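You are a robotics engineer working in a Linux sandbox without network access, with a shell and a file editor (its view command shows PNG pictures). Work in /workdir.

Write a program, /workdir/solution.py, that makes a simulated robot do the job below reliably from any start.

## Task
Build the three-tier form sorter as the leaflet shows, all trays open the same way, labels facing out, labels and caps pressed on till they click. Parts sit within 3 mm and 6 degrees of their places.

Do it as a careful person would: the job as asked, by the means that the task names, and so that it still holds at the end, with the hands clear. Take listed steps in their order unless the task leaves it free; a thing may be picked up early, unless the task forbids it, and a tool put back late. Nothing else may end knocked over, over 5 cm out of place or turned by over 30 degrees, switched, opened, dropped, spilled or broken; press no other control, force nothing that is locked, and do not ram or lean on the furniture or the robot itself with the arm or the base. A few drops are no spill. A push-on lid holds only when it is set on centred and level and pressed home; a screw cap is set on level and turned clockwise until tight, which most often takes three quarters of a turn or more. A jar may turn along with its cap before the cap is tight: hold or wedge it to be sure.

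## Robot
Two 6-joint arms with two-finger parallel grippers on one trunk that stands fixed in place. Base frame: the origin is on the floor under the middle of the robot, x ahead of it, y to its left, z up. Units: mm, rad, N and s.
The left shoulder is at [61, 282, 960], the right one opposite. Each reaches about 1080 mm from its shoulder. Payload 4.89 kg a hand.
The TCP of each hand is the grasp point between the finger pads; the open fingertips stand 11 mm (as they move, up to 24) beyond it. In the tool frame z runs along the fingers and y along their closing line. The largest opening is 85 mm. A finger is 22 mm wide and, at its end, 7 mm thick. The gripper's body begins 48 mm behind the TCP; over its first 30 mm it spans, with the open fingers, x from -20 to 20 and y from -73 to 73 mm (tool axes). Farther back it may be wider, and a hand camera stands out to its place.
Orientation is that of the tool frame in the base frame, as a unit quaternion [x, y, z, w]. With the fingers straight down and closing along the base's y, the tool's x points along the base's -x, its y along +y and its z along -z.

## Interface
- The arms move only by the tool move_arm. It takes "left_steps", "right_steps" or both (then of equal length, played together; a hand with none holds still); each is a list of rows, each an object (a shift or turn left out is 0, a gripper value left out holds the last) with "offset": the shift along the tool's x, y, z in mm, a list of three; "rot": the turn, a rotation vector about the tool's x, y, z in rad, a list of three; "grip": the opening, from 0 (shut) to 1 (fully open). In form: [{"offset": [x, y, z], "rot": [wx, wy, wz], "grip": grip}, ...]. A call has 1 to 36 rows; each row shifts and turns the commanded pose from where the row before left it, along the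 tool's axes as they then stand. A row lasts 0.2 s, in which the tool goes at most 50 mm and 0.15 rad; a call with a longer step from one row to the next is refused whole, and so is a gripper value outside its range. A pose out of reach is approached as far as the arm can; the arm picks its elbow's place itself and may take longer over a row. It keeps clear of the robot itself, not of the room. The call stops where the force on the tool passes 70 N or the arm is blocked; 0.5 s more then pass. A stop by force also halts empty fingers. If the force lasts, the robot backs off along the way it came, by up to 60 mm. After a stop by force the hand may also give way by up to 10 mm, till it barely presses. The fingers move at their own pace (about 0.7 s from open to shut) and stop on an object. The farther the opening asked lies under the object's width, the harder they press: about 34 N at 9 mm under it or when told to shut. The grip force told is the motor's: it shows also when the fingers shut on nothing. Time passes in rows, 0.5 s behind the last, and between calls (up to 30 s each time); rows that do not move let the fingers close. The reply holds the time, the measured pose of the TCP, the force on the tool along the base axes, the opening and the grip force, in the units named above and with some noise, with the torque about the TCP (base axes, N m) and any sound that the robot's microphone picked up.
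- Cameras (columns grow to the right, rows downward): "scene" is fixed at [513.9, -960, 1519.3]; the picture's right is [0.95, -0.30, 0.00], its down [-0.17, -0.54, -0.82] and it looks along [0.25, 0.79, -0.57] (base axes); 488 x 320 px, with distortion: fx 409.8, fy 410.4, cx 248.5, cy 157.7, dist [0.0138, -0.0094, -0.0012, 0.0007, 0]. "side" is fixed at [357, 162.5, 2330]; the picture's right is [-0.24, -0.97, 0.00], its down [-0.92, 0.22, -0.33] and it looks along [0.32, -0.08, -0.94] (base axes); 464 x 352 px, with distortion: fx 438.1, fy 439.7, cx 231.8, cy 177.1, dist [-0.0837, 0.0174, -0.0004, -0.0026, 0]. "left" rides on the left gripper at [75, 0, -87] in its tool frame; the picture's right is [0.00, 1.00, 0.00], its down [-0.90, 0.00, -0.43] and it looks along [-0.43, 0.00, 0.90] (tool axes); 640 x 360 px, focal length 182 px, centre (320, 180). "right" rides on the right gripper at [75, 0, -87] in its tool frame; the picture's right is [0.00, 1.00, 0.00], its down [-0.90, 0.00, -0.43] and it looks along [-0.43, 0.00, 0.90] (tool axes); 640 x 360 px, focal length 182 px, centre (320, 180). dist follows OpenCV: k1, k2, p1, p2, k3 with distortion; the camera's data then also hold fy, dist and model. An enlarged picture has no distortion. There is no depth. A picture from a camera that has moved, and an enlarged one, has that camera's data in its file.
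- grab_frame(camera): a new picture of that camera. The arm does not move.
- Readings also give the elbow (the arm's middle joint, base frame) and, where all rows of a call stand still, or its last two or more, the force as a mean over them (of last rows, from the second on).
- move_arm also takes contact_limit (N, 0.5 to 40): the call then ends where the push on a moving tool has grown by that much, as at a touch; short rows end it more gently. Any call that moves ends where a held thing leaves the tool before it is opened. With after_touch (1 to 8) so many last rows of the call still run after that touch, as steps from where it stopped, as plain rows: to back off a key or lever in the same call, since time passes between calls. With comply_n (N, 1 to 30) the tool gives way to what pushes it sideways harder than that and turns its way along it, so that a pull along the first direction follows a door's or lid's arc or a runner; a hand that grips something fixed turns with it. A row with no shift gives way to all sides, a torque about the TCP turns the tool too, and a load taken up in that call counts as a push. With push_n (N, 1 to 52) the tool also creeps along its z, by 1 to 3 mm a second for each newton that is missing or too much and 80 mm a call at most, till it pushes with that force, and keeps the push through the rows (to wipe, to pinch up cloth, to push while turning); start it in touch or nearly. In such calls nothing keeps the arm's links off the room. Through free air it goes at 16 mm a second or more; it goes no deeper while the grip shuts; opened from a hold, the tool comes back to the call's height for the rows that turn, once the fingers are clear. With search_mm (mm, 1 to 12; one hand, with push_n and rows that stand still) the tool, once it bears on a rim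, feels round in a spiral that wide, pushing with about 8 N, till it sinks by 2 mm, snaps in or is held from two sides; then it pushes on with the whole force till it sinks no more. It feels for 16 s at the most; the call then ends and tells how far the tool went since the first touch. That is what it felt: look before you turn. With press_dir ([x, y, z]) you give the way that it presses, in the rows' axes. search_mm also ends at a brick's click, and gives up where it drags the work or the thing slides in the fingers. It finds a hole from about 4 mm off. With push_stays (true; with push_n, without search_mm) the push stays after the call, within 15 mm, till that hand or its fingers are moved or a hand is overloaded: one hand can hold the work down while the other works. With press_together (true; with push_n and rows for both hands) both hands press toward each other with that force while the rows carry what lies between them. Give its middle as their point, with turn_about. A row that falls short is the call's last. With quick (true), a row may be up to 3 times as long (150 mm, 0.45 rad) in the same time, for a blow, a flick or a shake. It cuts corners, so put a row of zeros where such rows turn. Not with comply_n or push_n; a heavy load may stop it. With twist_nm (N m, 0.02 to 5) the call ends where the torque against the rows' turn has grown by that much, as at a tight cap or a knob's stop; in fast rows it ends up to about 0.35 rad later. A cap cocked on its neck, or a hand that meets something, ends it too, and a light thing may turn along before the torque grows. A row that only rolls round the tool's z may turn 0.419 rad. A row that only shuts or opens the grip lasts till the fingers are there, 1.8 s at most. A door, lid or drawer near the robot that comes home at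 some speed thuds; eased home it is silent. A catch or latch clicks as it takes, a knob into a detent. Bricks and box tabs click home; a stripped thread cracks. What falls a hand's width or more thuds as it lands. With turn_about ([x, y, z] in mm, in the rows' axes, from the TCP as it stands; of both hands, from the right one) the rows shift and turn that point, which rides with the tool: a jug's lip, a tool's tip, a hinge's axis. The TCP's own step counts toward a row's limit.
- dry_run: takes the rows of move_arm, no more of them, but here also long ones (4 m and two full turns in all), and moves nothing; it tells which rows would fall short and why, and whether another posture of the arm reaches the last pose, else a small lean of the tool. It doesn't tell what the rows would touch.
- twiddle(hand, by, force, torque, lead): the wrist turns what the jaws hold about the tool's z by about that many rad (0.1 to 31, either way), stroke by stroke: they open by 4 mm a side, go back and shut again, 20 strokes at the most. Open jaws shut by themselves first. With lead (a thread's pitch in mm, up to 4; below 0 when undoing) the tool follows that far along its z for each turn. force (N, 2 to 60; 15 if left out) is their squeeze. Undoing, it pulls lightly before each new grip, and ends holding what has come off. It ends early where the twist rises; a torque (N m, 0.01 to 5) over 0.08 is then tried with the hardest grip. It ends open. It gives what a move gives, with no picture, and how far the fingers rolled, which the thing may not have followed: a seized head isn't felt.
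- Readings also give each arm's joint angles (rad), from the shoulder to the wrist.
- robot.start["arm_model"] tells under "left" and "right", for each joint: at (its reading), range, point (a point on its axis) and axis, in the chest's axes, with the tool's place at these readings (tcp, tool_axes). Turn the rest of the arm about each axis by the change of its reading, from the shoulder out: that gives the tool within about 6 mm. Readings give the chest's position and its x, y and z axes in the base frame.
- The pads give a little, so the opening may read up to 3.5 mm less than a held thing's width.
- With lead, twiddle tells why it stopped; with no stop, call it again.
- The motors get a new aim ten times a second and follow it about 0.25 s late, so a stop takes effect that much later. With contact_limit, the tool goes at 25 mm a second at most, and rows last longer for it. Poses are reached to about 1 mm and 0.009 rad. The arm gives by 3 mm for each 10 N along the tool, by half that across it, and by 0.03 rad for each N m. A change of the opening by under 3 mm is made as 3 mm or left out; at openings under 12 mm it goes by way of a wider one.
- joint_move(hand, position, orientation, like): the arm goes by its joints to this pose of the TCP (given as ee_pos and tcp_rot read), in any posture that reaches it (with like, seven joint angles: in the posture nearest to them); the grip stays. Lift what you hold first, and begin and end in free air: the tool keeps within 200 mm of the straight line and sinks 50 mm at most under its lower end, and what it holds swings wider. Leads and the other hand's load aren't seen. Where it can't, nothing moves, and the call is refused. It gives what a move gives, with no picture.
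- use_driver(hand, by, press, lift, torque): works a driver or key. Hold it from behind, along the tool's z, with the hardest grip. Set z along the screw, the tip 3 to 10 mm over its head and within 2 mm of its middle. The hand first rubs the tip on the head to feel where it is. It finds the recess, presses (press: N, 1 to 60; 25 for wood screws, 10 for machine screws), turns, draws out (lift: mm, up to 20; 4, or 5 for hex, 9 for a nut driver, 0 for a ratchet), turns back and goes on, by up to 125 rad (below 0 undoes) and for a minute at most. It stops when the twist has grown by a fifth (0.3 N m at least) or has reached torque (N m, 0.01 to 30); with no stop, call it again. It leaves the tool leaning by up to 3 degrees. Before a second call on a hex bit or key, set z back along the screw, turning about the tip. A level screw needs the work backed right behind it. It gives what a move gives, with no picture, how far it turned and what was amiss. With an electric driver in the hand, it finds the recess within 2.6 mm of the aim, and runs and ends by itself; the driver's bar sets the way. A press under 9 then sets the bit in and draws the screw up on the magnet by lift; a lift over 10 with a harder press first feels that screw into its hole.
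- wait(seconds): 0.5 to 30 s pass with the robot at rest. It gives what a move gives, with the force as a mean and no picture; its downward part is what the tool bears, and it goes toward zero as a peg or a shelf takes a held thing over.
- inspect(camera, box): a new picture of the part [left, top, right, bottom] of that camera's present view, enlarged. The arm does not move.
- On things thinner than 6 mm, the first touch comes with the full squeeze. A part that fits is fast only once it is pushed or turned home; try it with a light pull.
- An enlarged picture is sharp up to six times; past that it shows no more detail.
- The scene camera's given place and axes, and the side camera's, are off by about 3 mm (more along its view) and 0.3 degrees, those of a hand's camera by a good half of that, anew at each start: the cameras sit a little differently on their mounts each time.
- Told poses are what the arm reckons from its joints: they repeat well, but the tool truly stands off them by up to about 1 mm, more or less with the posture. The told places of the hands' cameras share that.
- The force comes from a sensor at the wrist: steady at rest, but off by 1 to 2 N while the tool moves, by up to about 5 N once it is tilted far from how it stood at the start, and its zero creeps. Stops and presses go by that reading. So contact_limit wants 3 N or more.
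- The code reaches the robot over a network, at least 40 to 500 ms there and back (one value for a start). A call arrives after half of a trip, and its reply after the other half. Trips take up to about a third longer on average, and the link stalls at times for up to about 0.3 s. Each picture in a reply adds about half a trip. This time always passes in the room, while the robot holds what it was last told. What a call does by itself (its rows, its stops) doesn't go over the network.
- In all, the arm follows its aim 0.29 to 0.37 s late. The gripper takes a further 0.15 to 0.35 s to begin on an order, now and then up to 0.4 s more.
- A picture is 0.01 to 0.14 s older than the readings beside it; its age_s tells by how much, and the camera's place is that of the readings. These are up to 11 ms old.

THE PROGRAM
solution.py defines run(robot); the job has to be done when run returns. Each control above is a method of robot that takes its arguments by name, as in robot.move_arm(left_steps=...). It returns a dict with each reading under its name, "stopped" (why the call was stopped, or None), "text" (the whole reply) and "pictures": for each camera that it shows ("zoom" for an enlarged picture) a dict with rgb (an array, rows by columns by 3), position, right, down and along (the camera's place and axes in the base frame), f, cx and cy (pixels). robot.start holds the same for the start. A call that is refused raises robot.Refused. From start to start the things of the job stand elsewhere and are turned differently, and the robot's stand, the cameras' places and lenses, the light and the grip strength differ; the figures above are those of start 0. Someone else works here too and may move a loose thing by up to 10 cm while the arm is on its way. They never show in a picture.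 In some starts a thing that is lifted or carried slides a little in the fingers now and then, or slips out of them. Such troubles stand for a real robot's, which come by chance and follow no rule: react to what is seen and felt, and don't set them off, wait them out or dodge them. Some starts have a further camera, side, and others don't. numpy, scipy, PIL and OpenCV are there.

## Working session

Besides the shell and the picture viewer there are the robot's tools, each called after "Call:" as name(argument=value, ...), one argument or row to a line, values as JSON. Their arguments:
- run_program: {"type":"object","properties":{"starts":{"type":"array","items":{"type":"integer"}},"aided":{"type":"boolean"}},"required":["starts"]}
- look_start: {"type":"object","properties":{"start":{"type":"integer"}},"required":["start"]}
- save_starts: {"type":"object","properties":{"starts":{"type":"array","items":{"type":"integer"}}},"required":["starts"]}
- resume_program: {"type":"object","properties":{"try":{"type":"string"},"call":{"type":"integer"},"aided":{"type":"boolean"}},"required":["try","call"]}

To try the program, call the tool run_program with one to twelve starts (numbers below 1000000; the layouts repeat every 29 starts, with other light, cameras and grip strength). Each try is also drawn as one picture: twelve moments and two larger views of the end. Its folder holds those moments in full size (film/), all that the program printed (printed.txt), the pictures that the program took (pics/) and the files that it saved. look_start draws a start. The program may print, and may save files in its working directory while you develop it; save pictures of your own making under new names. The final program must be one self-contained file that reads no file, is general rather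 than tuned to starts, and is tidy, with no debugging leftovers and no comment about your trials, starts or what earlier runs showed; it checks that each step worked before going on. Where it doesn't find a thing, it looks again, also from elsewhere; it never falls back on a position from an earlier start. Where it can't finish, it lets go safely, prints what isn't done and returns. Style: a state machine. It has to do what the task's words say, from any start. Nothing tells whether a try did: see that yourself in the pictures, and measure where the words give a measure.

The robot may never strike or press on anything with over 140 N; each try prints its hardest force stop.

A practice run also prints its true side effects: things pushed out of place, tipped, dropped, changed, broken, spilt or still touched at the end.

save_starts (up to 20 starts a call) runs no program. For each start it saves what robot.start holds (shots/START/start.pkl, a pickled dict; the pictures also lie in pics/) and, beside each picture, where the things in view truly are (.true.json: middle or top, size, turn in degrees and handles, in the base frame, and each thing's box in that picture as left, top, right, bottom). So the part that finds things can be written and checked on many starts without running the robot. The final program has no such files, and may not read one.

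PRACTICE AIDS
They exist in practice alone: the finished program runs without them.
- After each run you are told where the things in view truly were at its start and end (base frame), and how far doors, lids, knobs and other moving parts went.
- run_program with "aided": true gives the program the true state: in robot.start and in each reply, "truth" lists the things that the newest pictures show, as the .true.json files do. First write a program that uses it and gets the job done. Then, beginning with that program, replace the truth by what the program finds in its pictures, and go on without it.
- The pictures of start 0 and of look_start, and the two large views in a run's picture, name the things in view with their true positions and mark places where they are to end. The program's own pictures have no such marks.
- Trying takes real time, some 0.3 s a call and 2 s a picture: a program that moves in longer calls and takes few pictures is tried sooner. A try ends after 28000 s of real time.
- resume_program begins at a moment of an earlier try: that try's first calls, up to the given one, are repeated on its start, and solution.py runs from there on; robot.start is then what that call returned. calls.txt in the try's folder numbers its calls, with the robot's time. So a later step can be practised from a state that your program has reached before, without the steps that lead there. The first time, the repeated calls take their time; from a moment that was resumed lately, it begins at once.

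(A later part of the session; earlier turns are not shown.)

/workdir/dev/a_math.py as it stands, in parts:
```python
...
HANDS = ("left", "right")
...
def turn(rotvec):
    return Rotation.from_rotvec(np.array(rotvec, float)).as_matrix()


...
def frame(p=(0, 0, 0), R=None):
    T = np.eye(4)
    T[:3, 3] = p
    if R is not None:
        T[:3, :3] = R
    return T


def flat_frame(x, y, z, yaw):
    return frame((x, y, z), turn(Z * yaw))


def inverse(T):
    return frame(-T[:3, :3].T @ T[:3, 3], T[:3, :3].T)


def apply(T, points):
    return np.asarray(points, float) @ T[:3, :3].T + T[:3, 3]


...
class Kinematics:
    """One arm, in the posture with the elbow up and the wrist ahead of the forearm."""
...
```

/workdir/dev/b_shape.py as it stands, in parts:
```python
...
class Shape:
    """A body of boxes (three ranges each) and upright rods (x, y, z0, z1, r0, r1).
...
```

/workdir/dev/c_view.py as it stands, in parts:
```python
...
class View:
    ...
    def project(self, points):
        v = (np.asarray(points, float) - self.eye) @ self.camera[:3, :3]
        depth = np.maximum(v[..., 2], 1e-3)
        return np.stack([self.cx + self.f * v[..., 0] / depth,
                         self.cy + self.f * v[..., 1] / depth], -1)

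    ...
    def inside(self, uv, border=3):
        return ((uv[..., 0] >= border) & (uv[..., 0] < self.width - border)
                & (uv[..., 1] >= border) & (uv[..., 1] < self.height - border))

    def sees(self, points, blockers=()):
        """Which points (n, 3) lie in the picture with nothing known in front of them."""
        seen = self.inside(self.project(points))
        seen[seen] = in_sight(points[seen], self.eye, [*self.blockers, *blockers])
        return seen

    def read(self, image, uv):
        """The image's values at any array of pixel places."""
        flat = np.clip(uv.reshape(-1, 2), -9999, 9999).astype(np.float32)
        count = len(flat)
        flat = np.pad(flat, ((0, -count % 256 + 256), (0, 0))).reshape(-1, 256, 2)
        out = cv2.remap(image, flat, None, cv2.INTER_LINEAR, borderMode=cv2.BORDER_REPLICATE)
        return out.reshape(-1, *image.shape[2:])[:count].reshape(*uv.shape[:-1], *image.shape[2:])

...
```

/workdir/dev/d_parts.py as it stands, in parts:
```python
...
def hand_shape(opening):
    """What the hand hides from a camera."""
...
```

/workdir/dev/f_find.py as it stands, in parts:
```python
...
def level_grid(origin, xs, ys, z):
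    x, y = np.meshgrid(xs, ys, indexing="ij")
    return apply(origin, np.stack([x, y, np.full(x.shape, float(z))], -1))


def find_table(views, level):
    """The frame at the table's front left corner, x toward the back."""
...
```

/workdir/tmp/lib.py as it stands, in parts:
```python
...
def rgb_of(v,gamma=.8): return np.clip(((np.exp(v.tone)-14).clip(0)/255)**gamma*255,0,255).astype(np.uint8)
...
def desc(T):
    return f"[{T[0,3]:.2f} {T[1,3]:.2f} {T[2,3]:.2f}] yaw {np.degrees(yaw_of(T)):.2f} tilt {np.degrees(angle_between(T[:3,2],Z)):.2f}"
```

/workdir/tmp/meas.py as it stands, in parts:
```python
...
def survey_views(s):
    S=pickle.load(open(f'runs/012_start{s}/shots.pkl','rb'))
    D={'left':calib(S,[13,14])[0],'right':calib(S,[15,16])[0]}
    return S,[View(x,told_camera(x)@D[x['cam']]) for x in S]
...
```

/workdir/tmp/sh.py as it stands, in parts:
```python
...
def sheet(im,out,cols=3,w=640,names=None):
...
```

```bash
cd /workdir && cat dev/e_kinds.py dev/f_find.py
```

```text
# ------------------------------------------- how each kind may be held and laid

def pinches(shape, middle, closing, ahead, angles, reaches, slides):
    """Tool poses in a part's frame, with the width held and a cost for a poor hold.

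    The fingers close along one axis through the middle and point along `ahead`, turned about
    that axis by the angles. Their tips pass the middle by a reach and stand aside by a slide.
    """
    middle, closing = np.array(middle, float), unit(closing)
    run = np.arange(0, 43, 0.1)
    half = run[np.argmax(shape.distance(middle + run[:, None] * closing) > -1e-6)]
    pad = np.array([(x, 0, -z) for x in range(-10, 11, 2) for z in range(1, 36, 2)], float)
    pad[:, 2] += finger_tip(2 * half)
    balls = hand_balls(round(2 * half + 6))
    found = []
    for angle, reach, slide in itertools.product(angles, reaches, slides):
        R = axes_from(turn(closing * math.radians(angle)) @ ahead, closing)
        pose = frame(middle + R @ (slide, 0, reach - finger_tip(2 * half)), R)
        touched = pad[shape.distance(apply(pose, pad + (half - 0.25) * Y)) < 0]
        free = (shape.distance(apply(pose, balls[:, :3])) - balls[:, 3]).min()
        if len(touched) >= 6 and free > 1.5:
            spread = np.linalg.norm(touched - touched.mean(0), axis=1).mean()
            cost = 5 / spread + 0.01 * abs(slide)
            found += [(pose, 2 * half, cost), (pose @ frame(R=turn(Z * np.pi)), 2 * half, cost)]
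    return found


class Kind:
    """What like parts share: the shape, the turns that leave it as it was, holds and rests."""

    def __init__(self, shape, turns, holds, rests=(), entry=0.0):
        self.shape, self.entry = shape, entry
        self.turns = np.array([frame(R=R) for R in turns])
        self.holds, self.widths, self.costs = (np.array(column) for column in zip(*holds))
        self.rests = [frame(Z * -(shape.points @ R[2]).min(), R) for R in rests]


def make_kinds():
    """The kinds of parts; `entry` is how far above its seat a part first meets its mate."""
    spins = [turn(Z * angle) for angle in np.radians(np.arange(0, 360, 20))]
    flips = [np.eye(3), turn(X * np.pi), turn(Y * np.pi), turn(Z * np.pi)]
    circle, side = np.arange(0, 360, 18), turn(Y * np.pi / 2)
    kinds = {}
    for name, shape in (("tray", PLAIN_TRAY), ("top tray", TOP_TRAY)):
        holds = [hold for y in (-81.5, 81.5) for hold in pinches(
            shape, (0, y, 20), Y, -Z, range(-40, 41, 10), (5, 9), (-16, 0, 16))]
        kinds[name] = Kind(shape, flips[:1], holds, flips[:1], 14)
    holds = [hold for z in (0, 9) for hold in pinches(
        RISER_SHAPE, (0, 0, z), Y, -Z, (0, 15, 30, 40, 50, 60, 75, 90), (5, 9, 14), (0,))]
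    kinds["riser"] = Kind(RISER_SHAPE, spins + [R @ flips[1] for R in spins], holds, [side], 14)
    holds = pinches(CAP_SHAPE, (0, 0, 0), Y, -Z, range(0, 181, 15), (1, 3, 5.5, 8), (-4, 0, 4))
    holds += pinches(CAP_SHAPE, (0, 0, -4), Z, X, (0,), (4, 7), (-4, 0, 4))
    kinds["cap"] = Kind(CAP_SHAPE, spins, holds, [side], 8)
    holds = pinches(LABEL_SHAPE, (0, 0, 0), Y, -Z, circle, (0, 2, 4.5, 8), (-4, 0, 4))
    for y in (-16, 0, 16):
        holds += pinches(LABEL_SHAPE, (0, y, 0), X, -Z, circle, (0, 4, 8), (0,))
        holds += pinches(LABEL_SHAPE, (0, y, 0), Z, X, circle, (-3, 0, 4), (0,))
    kinds["label"] = Kind(LABEL_SHAPE, flips[:1], holds, [flips[0], side, side.T], 10)
    holds = [hold for y in (0, 25, 50) for hold in pinches(
        DIVIDER_SHAPE, (0, y, 10), X, -Z, range(-50, 51, 10), (8, 14), (0,))]
    kinds["divider"] = Kind(DIVIDER_SHAPE, flips, holds, (), 33)
    return kinds


class Part:
    """One thing of the kit. Its pose is None while its place isn't known."""

    def __init__(self, name, kind, colour):
        self.name, self.kind, self.colour = name, kind, colour
        self.shape = kind.shape
        self.pose = None
        self.held = False
        self.seated = False
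        self.sure = False


# ---------------------------------------------------- finding things in views

def level_grid(origin, xs, ys, z):
    x, y = np.meshgrid(xs, ys, indexing="ij")
    return apply(origin, np.stack([x, y, np.full(x.shape, float(z))], -1))


def find_table(views, level):
    """The frame at the table's front left corner, x toward the back."""
    grid = level_grid(np.eye(4), np.arange(300, 1300, 4), np.arange(-1000, 1100, 4), level)
    wood = sum(view.shows("wood", grid) for view in views) > 0
    labels, _ = ndimage.label(ndimage.binary_opening(wood, iterations=2))
    top = labels == np.bincount(labels[labels > 0], minlength=1).argmax()
    if not 20000 < top.sum() < 90000:
        raise Setback("the table's top is not seen")
    rim = grid[top & ~ndimage.binary_erosion(top)]

    def straightest(direction, sign):
        along = sign * rim @ direction
        counts, bins = np.histogram(along, np.arange(along.max() - 150, along.max() + 4, 2))
        counts = np.convolve(counts, np.ones(3), "same")
        return counts.max(), sign * (bins[counts.argmax()] + 1)

    yaw = max(np.arange(-0.35, 0.35, 0.003), key=lambda a: straightest(turn(Z * a)[:, 0], -1)[0])
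    R = turn(Z * yaw)
    return frame(R @ (straightest(R[:, 0], -1)[1], straightest(R[:, 1], 1)[1], level), R)


def find_backdrop(views, table, start):
    """Stepped blocks that cover whatever stands on the table from a depth on."""
    xs, ys = np.arange(start, 700, 3), np.arange(-1200, -12, 3)
    grid = level_grid(table, xs, ys, 0)
    paper = sum(view.shows("pale", grid) for view in views) > 0
    free = sum(view.shows("wood", grid) & view.sees(grid.reshape(-1, 3)).reshape(paper.shape)
               for view in views) > 0
    taken = ndimage.binary_opening(~ndimage.binary_opening(free, iterations=2), iterations=2)
    taken &= ndimage.binary_dilation(ndimage.binary_opening(taken & paper, iterations=3), iterations=3)
    taken[-1] = True
    front = xs[taken.argmax(0)] - 6
    blocks, first = [], 0
    for k in range(1, len(ys) + 1):
        if k == len(ys) or np.ptp(front[first:k + 1]) > 15:
            x, span = front[first:k].min(), (ys[first] - 3, ys[k - 1] + 3)
            blocks.append((Shape([[(x + 0.27 * z, 800), span, (z, z + 80)] for z in range(0, 300, 80)],
                                 pitch=1000), table))
            first = k
    return blocks


def fit_tray(part, guess, views, spread, bodies=()):
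    """The better of the two ways round in which a level tray may stand."""
    fits = [fit(part.shape, guess @ frame(R=turn(Z * angle)), views, spread, bodies)
            for angle in (0, np.pi)]
    return max(fits, key=lambda found: found.share)


def find_tray(part, views, level):
    """A level tray whose floor lies near this height."""
    grid = level_grid(np.eye(4), np.arange(400, 1300, 3), np.arange(-900, 900, 3), level + 22)
    best = Fit(None, 0.0, 0)
    for view in views:
        labels, count = ndimage.label(ndimage.binary_opening(view.shows(part.colour, grid), iterations=3))
        for label in range(1, count + 1):
            cells = grid[labels == label][:, :2].astype(np.float32)
            if not 20000 < 9 * len(cells) < 75000:
                continue
            (x, y), (length, width), angle = cv2.minAreaRect(cells)
            guess = flat_frame(x, y, level, math.radians(angle + (90 if width > length else 0)))
            rough = fit(part.shape, guess, views, (14, 14, 5, 0, 0, 0.1))
            found = fit_tray(part, rough.pose, views, (3, 3, 3, 0, 0, 0.02))
            best = max(best, found, key=lambda each: each.share)
    return best.pose if best.share > 0.35 else None


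def find_rack(views, table, middle, side):
    """The packing board on one side of the base tray, by the risers that stand in its rail."""
    level = table[2, 3] + RAIL_TOP + 42
    tops = np.array([view.on_level(uv, level) for view in views
                     for uv in view.blobs("pale", level, 0, 25, 260)]).reshape(-1, 3)
    across = side * (tops - middle) @ table[:3, 1]
    tops = tops[(across > 200) & (across < 560)]
    best, guess = 0.0, None
    for top, slot, yaw in itertools.product(tops, RAIL_RISERS, np.arange(-0.3, 0.3, 0.015)):
        along = turn(Z * yaw) @ table[:3, 0]
        places = top + np.outer(np.array(RAIL_RISERS) - slot, along)
        near = np.exp(-((places[:, None] - tops) ** 2).sum(2) / 50).sum(1)
        if np.sqrt(near).sum() > best:
            best = np.sqrt(near).sum()
            guess = flat_frame(*(top - slot * along)[:2], table[2, 3], yaw + yaw_of(table))
    return guess if best > 2.6 else None


class Silhouette:
    """How far places lie outside the patch of a colour near a point, as one view has it."""

    def __init__(self, view, colour, point, size, bodies, convex):
        self.eye, self.depth = view.eye, np.linalg.norm(point - view.eye)
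        self.axes = axes_from(point - view.eye, view.camera[:3, 1])
        self.half = int(2 * (size + 14))
        steps = np.arange(-self.half, self.half + 1) / 2
        plane = level_grid(frame(point, self.axes), steps, steps, 0)
        ground = view.on_level(view.project(plane[::3, ::3]), point[2] + 2)
        blocked = ~view.sees(ground.reshape(-1, 3), bodies).reshape(ground.shape[:2])
        blocked = np.kron(blocked, np.ones((3, 3), bool))[:len(steps), :len(steps)]
        mask = ndimage.binary_opening(view.shows(colour, plane) & ~blocked, iterations=1 if convex else 3)
        labels, count = ndimage.label(mask)
        weight = np.exp(-(steps[:, None] ** 2 + steps ** 2) / size ** 2)
        self.area, self.middle = 0.0, point
        if count:
            mask = labels == 1 + np.argmax(ndimage.sum(weight, labels, range(1, count + 1)))
            if convex:
                hull = cv2.convexHull(np.argwhere(mask)[:, ::-1].astype(np.int32))
                mask = cv2.fillConvexPoly(np.zeros(mask.shape, np.uint8), hull, 1) > 0
            self.area, self.middle = mask.sum() / 4, plane[mask].mean(0)
        room = ndimage.binary_fill_holes(mask) | blocked
        outside = (ndimage.distance_transform_edt(~room) - ndimage.distance_transform_edt(room)) / 2
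        self.misfit = np.logaddexp(0, 1.5 * outside) / 1.5

    def cost(self, points):
        v = (points - self.eye) @ self.axes
        cell = np.clip(np.rint(2 * self.depth * v[..., :2] / v[..., 2:]) + self.half, 0, 2 * self.half)
        return self.misfit[cell[..., 0].astype(int), cell[..., 1].astype(int)].mean(-1)


def crossing(outlines, point):
    """Where the rays through the middles of the patches meet."""
    A, b = 0.01 * np.eye(3), 0.01 * point
    for outline in outlines:
        ray = unit(outline.middle - outline.eye)
        across = np.eye(3) - np.outer(ray, ray)
        A, b = A + across, b + across @ outline.eye
    return np.linalg.solve(A, b)


def identify(part, point, views, bodies):
    """The pose of a small loose part near the point, from its outline in two or more views."""
    shape, convex = part.shape, not len(part.shape.rods)
    for _ in range(2):
        outlines = [Silhouette(view, part.colour, point, shape.size, bodies, convex)
                    for view in views if view.sees(point[None])[0]]
        outlines = [outline for outline in outlines if outline.area > 80]
        if len(outlines) < 2:
            return None
        point = crossing(outlines, point)
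    points = shape.points[::len(shape.points) // 48]
    rng = np.random.default_rng(2)
    resting = [turn(Z * yaw) @ R for yaw in np.arange(0, 2 * np.pi, 0.2)
               for R in (np.eye(3), turn(Y * np.pi / 2), turn(X * np.pi))]
    R = np.concatenate([resting, Rotation.random(500, random_state=rng).as_matrix()])
    p = np.tile(point, (len(R), 1))

    def cost(p, R):
        placed = p[..., None, :] + points @ np.swapaxes(R, -1, -2)
        return sum(outline.cost(placed) for outline in outlines) / len(outlines)

    keep = np.argsort(cost(p, R))[:48]
    p, R, rows = p[keep], R[keep], np.arange(len(keep))
    for width in 0.8 ** np.arange(12):
        step = rng.normal(size=(len(p), 24, 6)) * width * (2, 2, 2, 0.15, 0.15, 0.15)
        step[:, 0] = 0
        tried = (p[:, None] + step[..., :3], turn(step[..., 3:].reshape(-1, 3)).reshape(len(p), -1, 3, 3) @ R[:, None])
        best = cost(*tried).argmin(1)
        p, R = tried[0][rows, best], tried[1][rows, best]
    sunk = np.maximum(-clearance(p[:, None] + points @ np.swapaxes(R, 1, 2), 0.0, bodies) - 1.5, 0)
    chosen = []
    for k in np.argsort(cost(p, R) + 0.03 * sunk):
        placed = p[k] + points @ R[k].T
        if len(chosen) < 5 and all(shape.distance(apply(inverse(other), placed)).max() > 2 for other in chosen):
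            chosen.append(frame(p[k], R[k]))
    best, worth = None, 0.0
    for pose in chosen:
        found = fit(shape, pose, views, (1.5, 1.5, 1.5, 0.12, 0.12, 0.12), bodies)
        sunk = max(-clearance(apply(found.pose, points)[None], 0.0, bodies)[0] - 1.5, 0)
        merit = found.share - 0.5 * cost(found.pose[:3, 3], found.pose[:3, :3]) - 0.05 * sunk
        if merit > worth:
            best, worth = found.pose, merit
    return best


def label_facing(part, pose, views, bodies):
    """The label's pose with the slot down and the window in front, or None if these aren't seen."""
    def face(normal, *groups):
        for view in views:
            if unit(view.eye - pose[:3, 3]) @ pose[:3, :3] @ normal > 0.28:
                placed = [apply(pose, group) for group in groups]
                if view.sees(np.vstack(placed), bodies).mean() > 0.8:
                    yield view, placed

    slot, window = [], []
    for sign in (-1, 1):
        line = [(x, y, 10 * sign) for x in (-1, 0, 1) for y in range(-12, 13, 4)]
        ends = [(x, y, 10 * sign) for x in (-2, 0, 2) for y in (-24, -21, 21, 24)]
        for view, placed in face(sign * Z, line, ends):
            inner, outer = (np.median(view.read(view.tone, view.project(p)).max(1)) for p in placed)
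            slot.append(sign * np.clip(outer - inner - 0.17, -0.17, 0.3))
        pane = [(6 * sign, y, z) for y in range(-20, 21, 4) for z in (-4, 0, 4)]
        for view, placed in face(sign * X, pane):
            window.append(sign * (0.55 - view.shows(part.colour, placed[0]).mean()))
    if abs(sum(slot)) < 0.08 or abs(sum(window)) < 0.2:
        return None
    x, z = -np.sign(sum(window)), -np.sign(sum(slot))
    return pose @ frame(R=np.diag([x, x * z, z]))


def clearance(points, radii, bodies, enough=60.0):
    """For each set of balls (n, m, 3), the least gap to the bodies, up to `enough`."""
    gaps = np.full(points.shape[:2], enough)
    radii = np.broadcast_to(radii, gaps.shape)
    low, high = points.min((0, 1)) - radii.max() - enough, points.max((0, 1)) + radii.max() + enough
    for shape, pose in bodies:
        middle = apply(pose, shape.middle)
        extent = np.abs(pose[:3, :3]) @ (shape.most - shape.middle)
        if (middle + extent < low).any() or (middle - extent > high).any():
            continue
        near = points[..., 2] - radii < middle[2] + extent[2] + enough
        local = apply(inverse(pose), points[near])
        close = (np.abs(local - shape.middle) - (shape.most - shape.middle)).max(1) < radii[near] + enough
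        near[near] = close
        gaps[near] = np.minimum(gaps[near], shape.distance(local[close]) - radii[near])
    return gaps.min(1)
```

```bash
cd /workdir && cat tmp/lib.py tmp/t5.py dev/x_rig.py; cat tmp/tr.py | head -40
```

```text
import glob,sys,pickle,json,time,os
os.environ.setdefault('OPENBLAS_NUM_THREADS','1')
for _f in sorted(glob.glob('/workdir/dev/[a-w]_*.py')): exec(compile(open(_f).read(),_f,'exec'))
from PIL import Image
sys.path.insert(0,'/workdir/tmp'); from sh import sheet
np.set_printoptions(precision=2,suppress=True,linewidth=170)
def rgb_of(v,gamma=.8): return np.clip(((np.exp(v.tone)-14).clip(0)/255)**gamma*255,0,255).astype(np.uint8)
def draw(v,items,a=None,up=1,blockers=()):
    if a is None: a=cv2.resize(rgb_of(v),None,fx=up,fy=up,interpolation=cv2.INTER_CUBIC)
    for k,(shape,pose) in enumerate(items):
        L=shape.outline(apply(inverse(pose),v.eye)); P=apply(pose,L[:,0]); P=P[v.sees(P,blockers)]
        for u in (v.project(P)+.5)*up-.5: cv2.circle(a,(int(u[0]*16),int(u[1]*16)),12,[(255,255,0),(0,255,255),(255,0,255)][k%3],-1,cv2.LINE_AA,4)
    return a
def load_png(stem):
    p=json.load(open(stem+'.json')); p['rgb']=np.array(Image.open(stem+'.png')); return p
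def desc(T):
    return f"[{T[0,3]:.2f} {T[1,3]:.2f} {T[2,3]:.2f}] yaw {np.degrees(yaw_of(T)):.2f} tilt {np.degrees(angle_between(T[:3,2],Z)):.2f}"
exec(open('tmp/meas.py').read().split("if __name__")[0])
t0=time.time(); K=make_kinds(); print({k:len(v.holds) for k,v in K.items()},time.time()-t0)
ims=[]
for s in (29,31,34,38,40,44):
    S,V=survey_views(s)
    for x,v in zip(S,V): v.blockers=[(hand_shape(85),x['tool'])]
    T={}
    for f in glob.glob(f'shots/{s%29}/pics/*.true.json'):
        for t in json.load(open(f))['things']: T[t['name']]=t
    t0=time.time(); table=find_table(V[:2],740.); print(s,'table',desc(table),round(time.time()-t0,2))
    bodies=[]
    for c in ('blue','green','red'):
        p=Part(c,K['top tray' if c=='red' else 'tray'],c); t0=time.time(); p.pose=find_tray(p,V[:2],744.); t=T[c+' form tray']
        print('  ',c,desc(p.pose),t['centre'],t['yaw']+90,round(time.time()-t0,2)); bodies.append((p.shape,p.pose))
    tiles=[v for x,v in zip(S,V) if x['tag'][:3] in('til','mid','sec')]
    for side in (1,-1):
        t0=time.time(); g=find_rack(tiles,table,bodies[0][1][:3,3],side); r=fit(rack_shape(side),g,tiles,(4,4,.5,0,0,.02),bodies); print('   rack',desc(g),desc(r.pose),round(r.share,2),round(time.time()-t0,2))
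        bodies.append((rack_shape(side),r.pose))
        for x in RAIL_RISERS:
            q=fit(RISER_SHAPE,r.pose@frame((x,0,44)),tiles,(2,2,1,.01,.01,0),bodies); print('      riser',(inverse(r.pose)@q.pose)[:3,3],round(q.share,2),q.count,end=''); bodies.append((RISER_SHAPE,q.pose))
        print()
        for x in RAIL_CAPS:
            q=fit(CAP_SHAPE,r.pose@frame((x,0,31)),tiles,(2,2,1,.01,.01,0),bodies); print('      cap',(inverse(r.pose)@q.pose)[:3,3],round(q.share,2),q.count,end='')
        print()
    q=fit(DIVIDER_SHAPE,r.pose@flat_frame(0,-50,28,np.pi/2),tiles,(15,2,1,.03,.01,.01),bodies); print('   div',desc(q.pose),round(q.share,2),T['divider']['centre']); bodies.append((DIVIDER_SHAPE,q.pose))
    t0=time.time(); back=find_backdrop(V[:13],table,385); print('   back',len(back),round(time.time()-t0,2))
    a=draw(V[0],bodies); 
    for sh,P in back:
        u=V[0].project(apply(P,[sh.least,(sh.least[0],sh.most[1],0)])).astype(int); cv2.line(a,tuple(u[0].tolist()),tuple(u[1].tolist()),(255,0,0),2)
    ims.append(a)
    bodies.append((Shape([[(0,750),(-1200,0),(-40,0)]],pitch=1000),table))
    for c in ('blue','green','red'):
        t=T[c+' label clip']; p=Part(c,K['label'],c); t0=time.time(); P=identify(p,np.array(t['centre'])+(4,-4,3),tiles,bodies)
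        if P is None: print('   label',c,None); continue
        Q=label_facing(p,P,tiles,bodies); print('   label',c,desc(P if Q is None else Q),Q is not None,t['centre'],t['yaw'],t['tilt'],round(time.time()-t0,2))
    t=T['corner cap']; p=Part('cap',K['cap'],'black'); t0=time.time(); P=identify(p,np.array(t['centre'])+(4,-4,3),tiles,bodies); print('   cap',None if P is None else desc(P@frame((0,0,-4))),t['centre'],t['yaw'],t['tilt'],round(time.time()-t0,2))
sheet(ims,'tmp/a.png',2,900)

# ---- experiment rig
import pickle
np.set_printoptions(precision=3,suppress=True,linewidth=150)
CAM=frame((75,0,-88),np.array([[0,1,0],[-.902,0,-.4316],[-.4316,0,.902]]).T)
class Rig:
    def __init__(s,robot):
        s.r=robot; s.last=dict(robot.start); s.cmd={h:s.pose(h) for h in HANDS}; s.shots=[]
        import pickle as pk
        st=robot.start if 'arm_model' in robot.start else pk.load(open('/workdir/shots/0/start.pkl','rb'))
        s.kin={h:Kinematics(st,h) for h in HANDS}
    def upd(s,r):
        s.last.update(r); return r
    def pose(s,h):
        return frame(s.last[h+'_ee_pos'],Rotation.from_quat(s.last[h+'_tcp_rot']).as_matrix())
    def rows(s,A,B,step=35,astep=.12,tail=True):
        d,a=gap_between(A,B)
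        n=max(1,math.ceil(d/step),math.ceil(a/astep))
        sh=list(np.linspace(0,1,n+1))
        if tail and d/n>8: sh.insert(-1,1-3.0/d)
        P=[blend(A,B,x) for x in sh]
        return [dict(offset=(inverse(a)@b)[:3,3].tolist(),rot=rotvec((inverse(a)@b)[:3,:3]).tolist()) for a,b in zip(P,P[1:])]
    def go(s,h,T,step=35,grip=None,tail=True,quiet=False,**kw):
        q,room=s.kin[h].solve([s.cmd[h],T])
        if room[1]<0: print('UNREACHABLE',T[:3,3],q[1]); return
        if gap_between(s.cmd[h],T)[1]>0.3 or abs(q[0,5]-q[1,5])>1:
            n=200; P=s.kin[h].links(q[0]+np.linspace(0,1,n)[:,None]*(q[1]-q[0]))[0]
            keep=[P[0]]
            for i in range(1,n):
                d,a=gap_between(keep[-1],P[i])
                if d>step or a>.12 or i==n-1: keep.append(P[i])
            rows=[r for a,b in zip(keep,keep[1:]) for r in s.rows(a,b,60,.15,tail=tail and b is keep[-1])]
        else: rows=s.rows(s.cmd[h],T,step,tail=tail)
        if grip is not None: rows[0]['grip']=grip/85
        while rows:
            r=s.upd(s.r.move_arm(**{h+'_steps':rows[:36]},**kw)); rows=rows[36:]
            if r['stopped']: print('STOP',r['stopped']);break
        M=s.pose(h); s.cmd[h]=M if r['stopped'] or (not kw and (gap_between(M,T)[0]>8 or gap_between(M,T)[1]>.05)) else T
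        if not quiet: s.show(h,r,T)
        return r
    def show(s,h,r,T=None):
        M=s.pose(h)
        if T is None: T=s.cmd[h]
        extra={k:v for k,v in r.items() if k not in ('text','stopped','pictures','truth','clock') and not k.startswith(('left_','right_','chest','left joints','right joints'))}
        print(h,np.round(M[:3,3],1),'err',np.round(M[:3,3]-T[:3,3],1),rotvec(M[:3,:3]@T[:3,:3].T),'F',r[h+'_wrist_force'],'M',r[h+'_ft_torque'],'w',r[h+'_gripper_width'],r[h+'_grasp_force'],'t',r['clock'],extra or '')
    def grip(s,h,w):
        r=s.upd(s.r.move_arm(**{h+'_steps':[{'grip':w/85}]})); s.show(h,r); return r
    def rel(s,h,d,**kw): return s.go(h,shifted(s.cmd[h],np.array(d,float)),**kw)
    def look(s,h,P,half,tag='',cam=None):
        cam=cam or h
        if cam in HANDS:
            v=apply(inverse(s.pose(cam)@CAM),P); W,H,f,cx,cy=640,360,181.8,320,180
        else:
            p=s.r.start['pictures'][cam] if cam in s.r.start['pictures'] else s.r.grab_frame(camera=cam)['pictures'][cam]
            v=np.array([p['right'],p['down'],p['along']])@(np.array(P)-p['position']); H,W=p['rgb'].shape[:2]; f,cx,cy=p['f'],p['cx'],p['cy']
        u=cx+f*v[0]/v[2]; w=cy+f*v[1]/v[2]
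        hw=min(W/2,max(W/12,f*half/v[2])); hh=hw*H/W
        u=np.clip(u,hw,W-hw);w=np.clip(w,hh,H-hh)
        r=s.r.inspect(camera=cam,box=[float(u-hw),float(w-hh),float(u+hw),float(w+hh)])
        return s.keep(h,cam,r['pictures']['zoom'],tag,r)
    def grab(s,h,tag=''):
        r=s.r.grab_frame(camera=h); return s.keep(h,h,r['pictures'][h],tag,r)
    def keep(s,h,cam,p,tag,r):
        s.shots.append(dict(p,tag=tag,cam=cam,tool=s.pose(h) if h in HANDS else None,w=s.last.get(h+'_gripper_width'),truth=r.get('truth'))); return p
    def save(s): pickle.dump(s.shots,open('shots.pkl','wb'))
def tool(x,y,z,roll=0,pitch=0,sway=0):
    return frame((x,y,z),turn(X*np.radians(sway))@turn(-Y*np.radians(pitch))@turn(Z*np.radians(roll))@DOWN)
def camview(P,dist,roll=0,pitch=0,sway=0,up=12):
    T=tool(0,0,0,roll,pitch,sway); C=T@CAM
    d=C[:3,:3]@np.array([0,-np.sin(np.radians(up)),np.cos(np.radians(up))])
    return shifted(T,np.array(P)-dist*d-C[:3,3])
import json,glob
for i in range(29):
    T={}
    for f in glob.glob(f'shots/{i}/pics/*.true.json'):
        for t in json.load(open(f))['things']:
            T[(t['name'],tuple(t['centre']))]=t
    print('---',i)
    out=[]
    for k in sorted(T):
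        t=T[k]
        if t['name']=='riser' and t['tilt']==0 and t['centre'][2]==784: continue
        out.append(f"{t['name'].replace(' form tray','T').replace(' label clip','L').replace('corner ','')} {[int(x) for x in t['centre']]} y{int(t['yaw'])} t{t['tilt']}")
    print('; '.join(out), '| risers',sum(1 for k in T if k[0]=='riser'))
```

View /workdir/start0/pics/000_side.png

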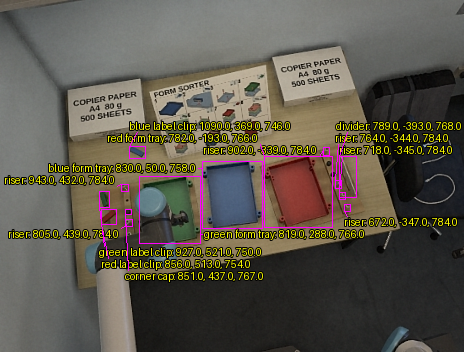

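```bash
cd /workdir && ls runs/012_start29 runs/012_start29/pics | head -40; python3 -c "
import json
t=json.load(open('shots/0/pics/000_scene.true.json'))
print(json.dumps(t)[:3500])
"
```

```text
runs/012_start29:
calls.txt
film
film.png
pics
printed.txt
shots.pkl
solution.py

runs/012_start29/pics:
000_left.json
000_left.png
000_right.json
000_right.png
000_scene.json
000_scene.png
000_side.json
000_side.png
002_left.json
002_left.png
003_right.json
003_right.png
005_zoom.json
005_zoom.png
006_zoom.json
006_zoom.png
008_zoom.json
008_zoom.png
010_zoom.json
010_zoom.png
011_zoom.json
011_zoom.png
012_zoom.json
012_zoom.png
013_left.json
013_left.png
014_right.json
014_right.png
017_zoom.json
017_zoom.png
{"time_s": 0.0, "things": [{"name": "blue form tray", "centre": [830.0, 50.0, 758.0], "size": [201.0, 234.0, 36.0], "yaw": -96.0, "tilt": 0, "foot_top_z": [740.0, 776.0], "box": [207, 140, 290, 192]}, {"name": "riser", "centre": [713.0, 444.0, 784.0], "size": [14.0, 14.0, 68.0], "yaw": -93.0, "tilt": 0, "foot_top_z": [750.0, 818.0], "box": [184, 99, 189, 113]}, {"name": "riser", "centre": [672.0, -347.0, 784.0], "size": [14.0, 14.0, 68.0], "yaw": -88.0, "tilt": 0, "foot_top_z": [750.0, 818.0], "box": [230, 253, 236, 273]}, {"name": "riser", "centre": [759.0, 442.0, 784.0], "size": [14.0, 14.0, 68.0], "yaw": -93.0, "tilt": 0, "foot_top_z": [750.0, 818.0], "box": [196, 98, 200, 112]}, {"name": "riser", "centre": [943.0, 432.0, 784.0], "size": [14.0, 14.0, 68.0], "yaw": -93.0, "tilt": 0, "foot_top_z": [750.0, 818.0], "box": [243, 93, 246, 106]}, {"name": "green form tray", "centre": [819.0, 288.0, 766.0], "size": [201.0, 234.0, 36.0], "yaw": -93.0, "tilt": 0, "foot_top_z": [748.0, 784.0], "box": [188, 107, 261, 149]}, {"name": "riser", "centre": [718.0, -345.0, 784.0], "size":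 [14.0, 14.0, 68.0], "yaw": -88.0, "tilt": 0, "foot_top_z": [750.0, 818.0], "box": [249, 248, 255, 267]}, {"name": "riser", "centre": [805.0, 439.0, 784.0], "size": [14.0, 14.0, 68.0], "yaw": -93.0, "tilt": 0, "foot_top_z": [750.0, 818.0], "box": [207, 97, 212, 110]}, {"name": "riser", "centre": [902.0, -339.0, 784.0], "size": [14.0, 14.0, 68.0], "yaw": -88.0, "tilt": 0, "foot_top_z": [750.0, 818.0], "box": [319, 228, 326, 246]}, {"name": "riser", "centre": [764.0, -344.0, 784.0], "size": [14.0, 14.0, 68.0], "yaw": -88.0, "tilt": 0, "foot_top_z": [750.0, 818.0], "box": [267, 242, 273, 262]}, {"name": "red form tray", "centre": [782.0, -193.0, 766.0], "size": [201.0, 234.0, 36.0], "yaw": -88.0, "tilt": 0, "foot_top_z": [748.0, 784.0], "box": [206, 182, 310, 256]}, {"name": "divider", "centre": [789.0, -393.0, 768.0], "size": [157.0, 4.0, 40.0], "yaw": 2.0, "tilt": 0, "foot_top_z": [748.0, 788.0], "box": [255, 256, 319, 287]}, {"name": "blue label clip", "centre": [1090.0, 369.0, 746.0], "size": [58.0, 12.0, 20.0], "yaw": -132.0, "tilt": 90, "foot_top_z": [740.0, 752.0], "box": [280, 106, 290, 116]}, {"name": "green label clip", "centre": [927.0, 521.0, 750.0], "size": [58.0, 12.0, 20.0], "yaw": -173.0, "tilt": 119, "foot_top_z": [740.0, 760.0], "box": [227, 96, 242, 102]}, {"name": "red label clip", "centre": [856.0, 513.0, 754.0], "size": [58.0, 12.0, 20.0], "yaw": -67.0, "tilt": 84, "foot_top_z": [740.0, 767.0], "box": [212, 99, 225, 104]}, {"name": "corner cap", "centre": [851.0, 437.0, 767.0], "size": [18.0, 18.0, 22.0], "yaw": 177.0, "tilt": 0, "foot_top_z": [756.0, 778.0]}]}
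```

```bash
cd /workdir && cat tmp/meas.py | head -40; cat > tmp/t7.py <<'E'
exec(open('tmp/meas.py').read().split("if __name__")[0])
ims=[]
for s in (29,31,34,38,40,44):
    S,V=survey_views(s)
    for x,v in zip(S,V): v.blockers=[(hand_shape(85),x['tool'])]
    table=find_table(V[:2],740.)
    grid=level_grid(table,np.arange(800,200,-1.5),np.arange(0,-1200,-1.5),0)
    for v in V[:2]:
        a=v.read(rgb_of(v),v.project(grid)); a[~v.inside(v.project(grid))]=0
        for x in (385,500,600,700): a[int((800-x)/1.5),::4]=(255,0,0)
        ims.append(a)
sheet(ims[:8],'tmp/a.png',2,800)
E
python3 tmp/t7.py
```

```text
exec(open('tmp/lib.py').read())
def calib(S,ids):
    C=told_camera(S[ids[0]]); tool=S[ids[0]]['tool']; M=pickle.load(open('/workdir/tmp/mount.pkl','rb'))[S[ids[0]]['cam']]
    r=fit(finger_lines(S[ids[0]]['w']),np.eye(4),[View(S[i],M) for i in ids],[4.5,4.5,4.5,.004,.004,.004],about=M[:3,3])
    return inverse(M)@inverse(r.pose)@M, r
def param_fit(model,p0,views,reach=(8,4,3),prior=.2):
    p=np.array(p0,float); t=np.linspace(.1,.9,10)[None,:,None]
    for rc in reach:
        obs=[]
        for v in views:
            L=np.array(model(p,v)); P=(L[:,:1]*(1-t)+L[:,1:]*t).reshape(-1,3); d=np.repeat(unit(L[:,1]-L[:,0]),10,0)
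            uv=v.project(P); n=unit(v.project(P+d*.1)-uv)[:,::-1]*(1,-1)
            o,c=nearest_edges(v.steps(uv,n,rc,1.0)); obs.append((v,uv+o[:,None]*n,n,v.inside(uv)*np.sqrt(c)))
        def res(q):
            out=[]
            for v,e,n,k in obs:
                L=np.array(model(q,v)); P=(L[:,:1]*(1-t)+L[:,1:]*t).reshape(-1,3); out.append(((v.project(P)-e)*n).sum(1)*k)
            return np.concatenate(out+[(q-p0)*prior])
        p=least_squares(res,p,loss='cauchy',f_scale=.7).x
    ims=[]
    for v in views:
        a=rgb_of(v)
        for l in model(p,v):
            u=v.project(np.array(l)).clip(-2000,2000); cv2.line(a,tuple((u[0]*16).astype(int).tolist()),tuple((u[1]*16).astype(int).tolist()),(0,255,255),1,cv2.LINE_AA,4)
        ims.append(a)
    return p,ims
def survey_views(s):
    S=pickle.load(open(f'runs/012_start{s}/shots.pkl','rb'))
    D={'left':calib(S,[13,14])[0],'right':calib(S,[15,16])[0]}
    return S,[View(x,told_camera(x)@D[x['cam']]) for x in S]
if __name__=='__main__':
    S=pickle.load(open('runs/008_start10/shots.pkl','rb'))
    for ids in ([0,1],[3,4],[6,7]):
        D,r=calib(S,ids); print(D[:3,3],rotvec(D[:3,:3])*1000,r.share,r.count)
    ims=[]
    for s in (29,31,34,38,40,44):
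        S,V=survey_views(s)
        for ids in ([13,14],[15,16]):
            D,r=calib(S,ids); print(s,D[:3,3],rotvec(D[:3,:3])*1000,round(r.share,2),r.count)
        T={}
```

View /workdir/tmp/a.png

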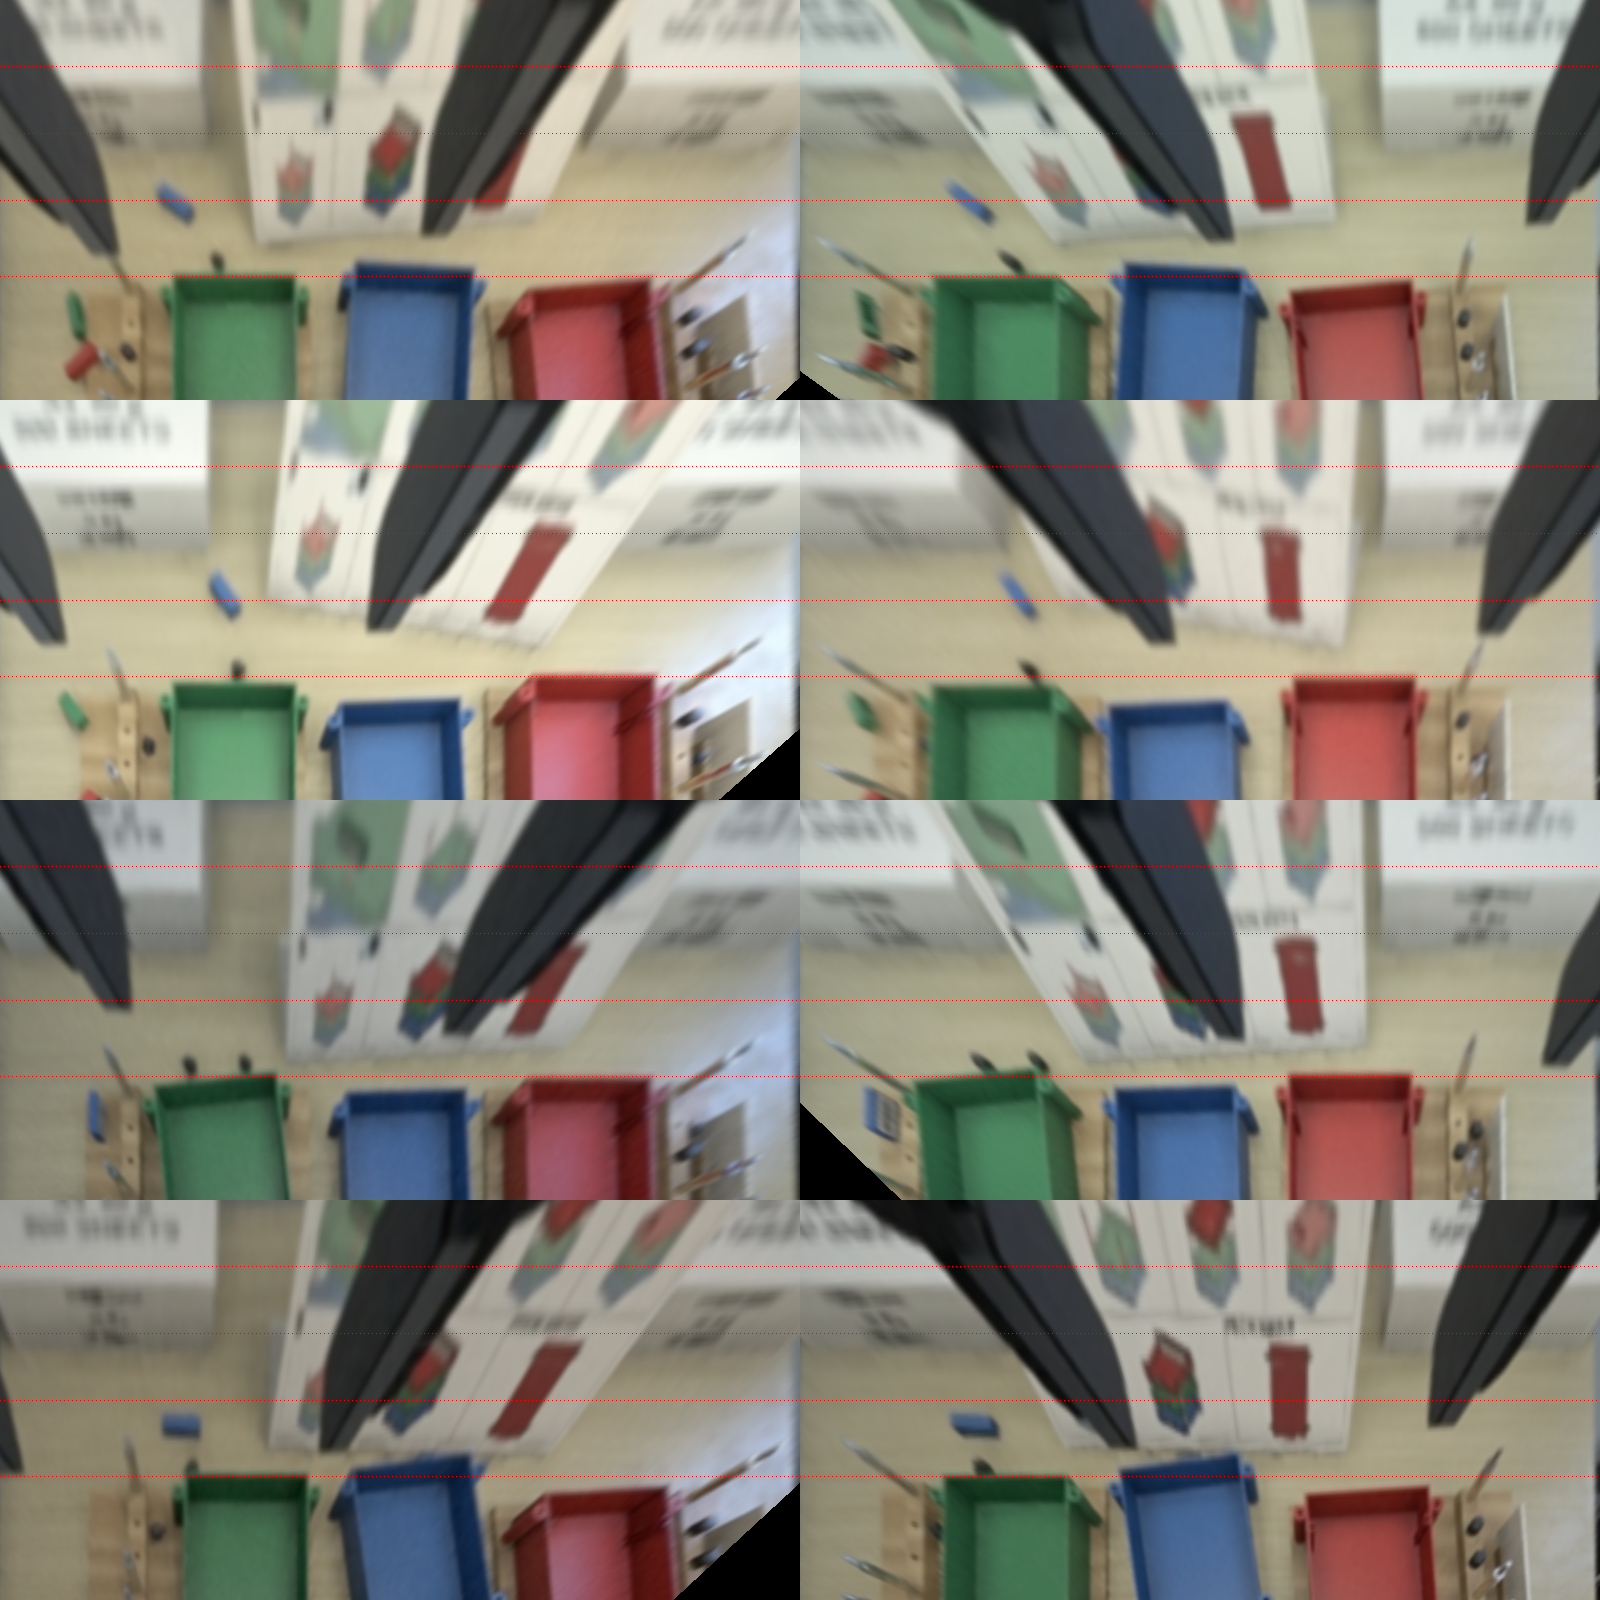

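```bash
cd /workdir && python3 - <<'E'
import re
s=open('dev/f_find.py').read()
a=s.index('def find_backdrop'); b=s.index('def fit_tray')
s=s[:a]+'''def paper_edge(views, table, depths, length):
    """The frame on the table where wood gives way to paper along a line of this length."""
    xs, ys = np.arange(depths[0] - 90, depths[1] + 90, 3.0), np.arange(-1190, -10, 3.0)
    grid = level_grid(table, xs, ys, 0)
    paper = np.ones(grid.shape[:2], np.float32)
    for view in views:
        tone = view.read(view.tone, view.project(grid))
        pale = np.clip(1 - (tone[..., 0] - tone[..., 2]) / view.warmth, 0, 0.7)
        paper = np.where(view.sees(grid.reshape(-1, 3)).reshape(paper.shape), np.minimum(paper, pale), paper)
    rise = np.maximum(np.roll(paper, -3, 0) - np.roll(paper, 3, 0), 0) * (np.roll(paper, -3, 0) < 1)
    best = (0.0,)
    for yaw in np.arange(-0.3, 0.3, 0.015):
        along = np.arange(-length / 2, length / 2, 9.0)
        line = np.rint(np.outer(along, (-math.sin(yaw), math.cos(yaw))) / 3).astype(int)
        worth = sum(np.roll(rise, -step, (0, 1)) for step in line)[30:-30]
        i, j = np.unravel_index(worth.argmax(), worth.shape)
        best = max(best, (worth[i, j], xs[i + 30], ys[j], yaw))
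    return table @ flat_frame(best[1], best[2], 0, best[3])


def find_backdrop(views, table, depth):
    """The wall, the leaflet that leans behind this depth, and the boxes behind it, as bodies."""
    leaflet = paper_edge(views, table, (depth, depth + 150), 430)
    behind = (inverse(table) @ leaflet)[0, 3] + 60
    boxes = (inverse(table) @ paper_edge(views, table, (behind, behind + 160), 300))[0, 3]
    return [(Shape([[(-900, 900), (0, 100), (-700, 1500)]], pitch=5000), table),
            (Shape([[(-5, 150), (-235, 235), (0, 330)]], pitch=1000), leaflet @ frame(R=turn(Y * 0.25))),
            (Shape([[(boxes - 12, 800), (-1200, 0), (0, 260)]], pitch=5000), table)]


'''+s[b:]
s=s.replace("(14, 14, 5, 0, 0, 0.1)","(14, 14, 1, 0, 0, 0.1)").replace("(3, 3, 3, 0, 0, 0.02)","(3, 3, 0.3, 0, 0, 0.02)")
open('dev/f_find.py','w').write(s)
E
cat > tmp/t7.py <<'E'
exec(open('tmp/meas.py').read().split("if __name__")[0])
ims=[]
for s in (29,31,34,38,40,44):
    S,V=survey_views(s)
    for x,v in zip(S,V): v.blockers=[(hand_shape(85),x['tool'])]
    table=find_table(V[:2],740.)
    t0=time.time(); B=find_backdrop(V[:2],table,385); print(desc(inverse(table)@B[1][1]),B[2][0].least,time.time()-t0)
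    v=V[s%2]; a=rgb_of(v)
    for sh,P in B[1:]:
        l,m=sh.least,sh.most
        u=v.project(apply(P,[(l[0],l[1],l[2]),(l[0],m[1],l[2]),(l[0],m[1],m[2]),(l[0],l[1],m[2])])).astype(np.int32); cv2.polylines(a,[u],True,(255,0,0),1)
    ims.append(a)
sheet(ims,'tmp/a.png',2,640)
st=pickle.load(open('shots/0/start.pkl','rb'))
for h in HANDS: k=Kinematics(st,h); print(k.lateral,k.base,k.range.T,k.hand,k.wrist)
print(st.keys())
E
python3 tmp/t7.py
```

```text
[451.00 -593.00 0.00] yaw 5.16 tilt 14.32 [  562. -1200.     0.] 0.40119194984436035
[466.00 -602.00 0.00] yaw -10.31 tilt 14.32 [  562. -1200.     0.] 0.3151562213897705
[418.00 -632.00 0.00] yaw 2.58 tilt 14.32 [  559. -1200.     0.] 0.29742980003356934
[427.00 -602.00 0.00] yaw -0.86 tilt 14.32 [  562. -1200.     0.] 0.2967398166656494
[433.00 -623.00 0.00] yaw 6.88 tilt 14.32 [  562. -1200.     0.] 0.4204850196838379
[451.00 -590.00 0.00] yaw 5.16 tilt 14.32 [  565. -1200.     0.] 0.29810571670532227
[   0.   -138.     -7.04   -7.08 -133.98 -134.01] [ 59.8 420.  960.1] [[-2.97 -1.66  0.03 -1.15 -2.97 -3.05]
 [ 2.97  1.95  2.86  4.76  2.97  3.05]] 242.04993 100.0524816308162
[  0.   137.99   6.98   7.   134.01 133.91] [  59.8 -420.   960.1] [[-2.97 -1.66  0.03 -1.15 -2.97 -3.05]
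 [ 2.97  1.95  2.86  4.76  2.97  3.05]] 242.0909999999999 99.93849160060832
dict_keys(['stopped', 'text', 'clock', 'left_ee_pos', 'left_tcp_rot', 'left_wrist_force', 'left_ft_torque', 'left_gripper_width', 'left_grasp_force', 'left_joint angles', 'left_elbow', 'right_ee_pos', 'right_tcp_rot', 'right_wrist_force', 'right_ft_torque', 'right_gripper_width', 'right_grasp_force', 'right_joint angles', 'right_elbow', 'chest position', 'chest axes', 'pictures', 'arm_model'])
```

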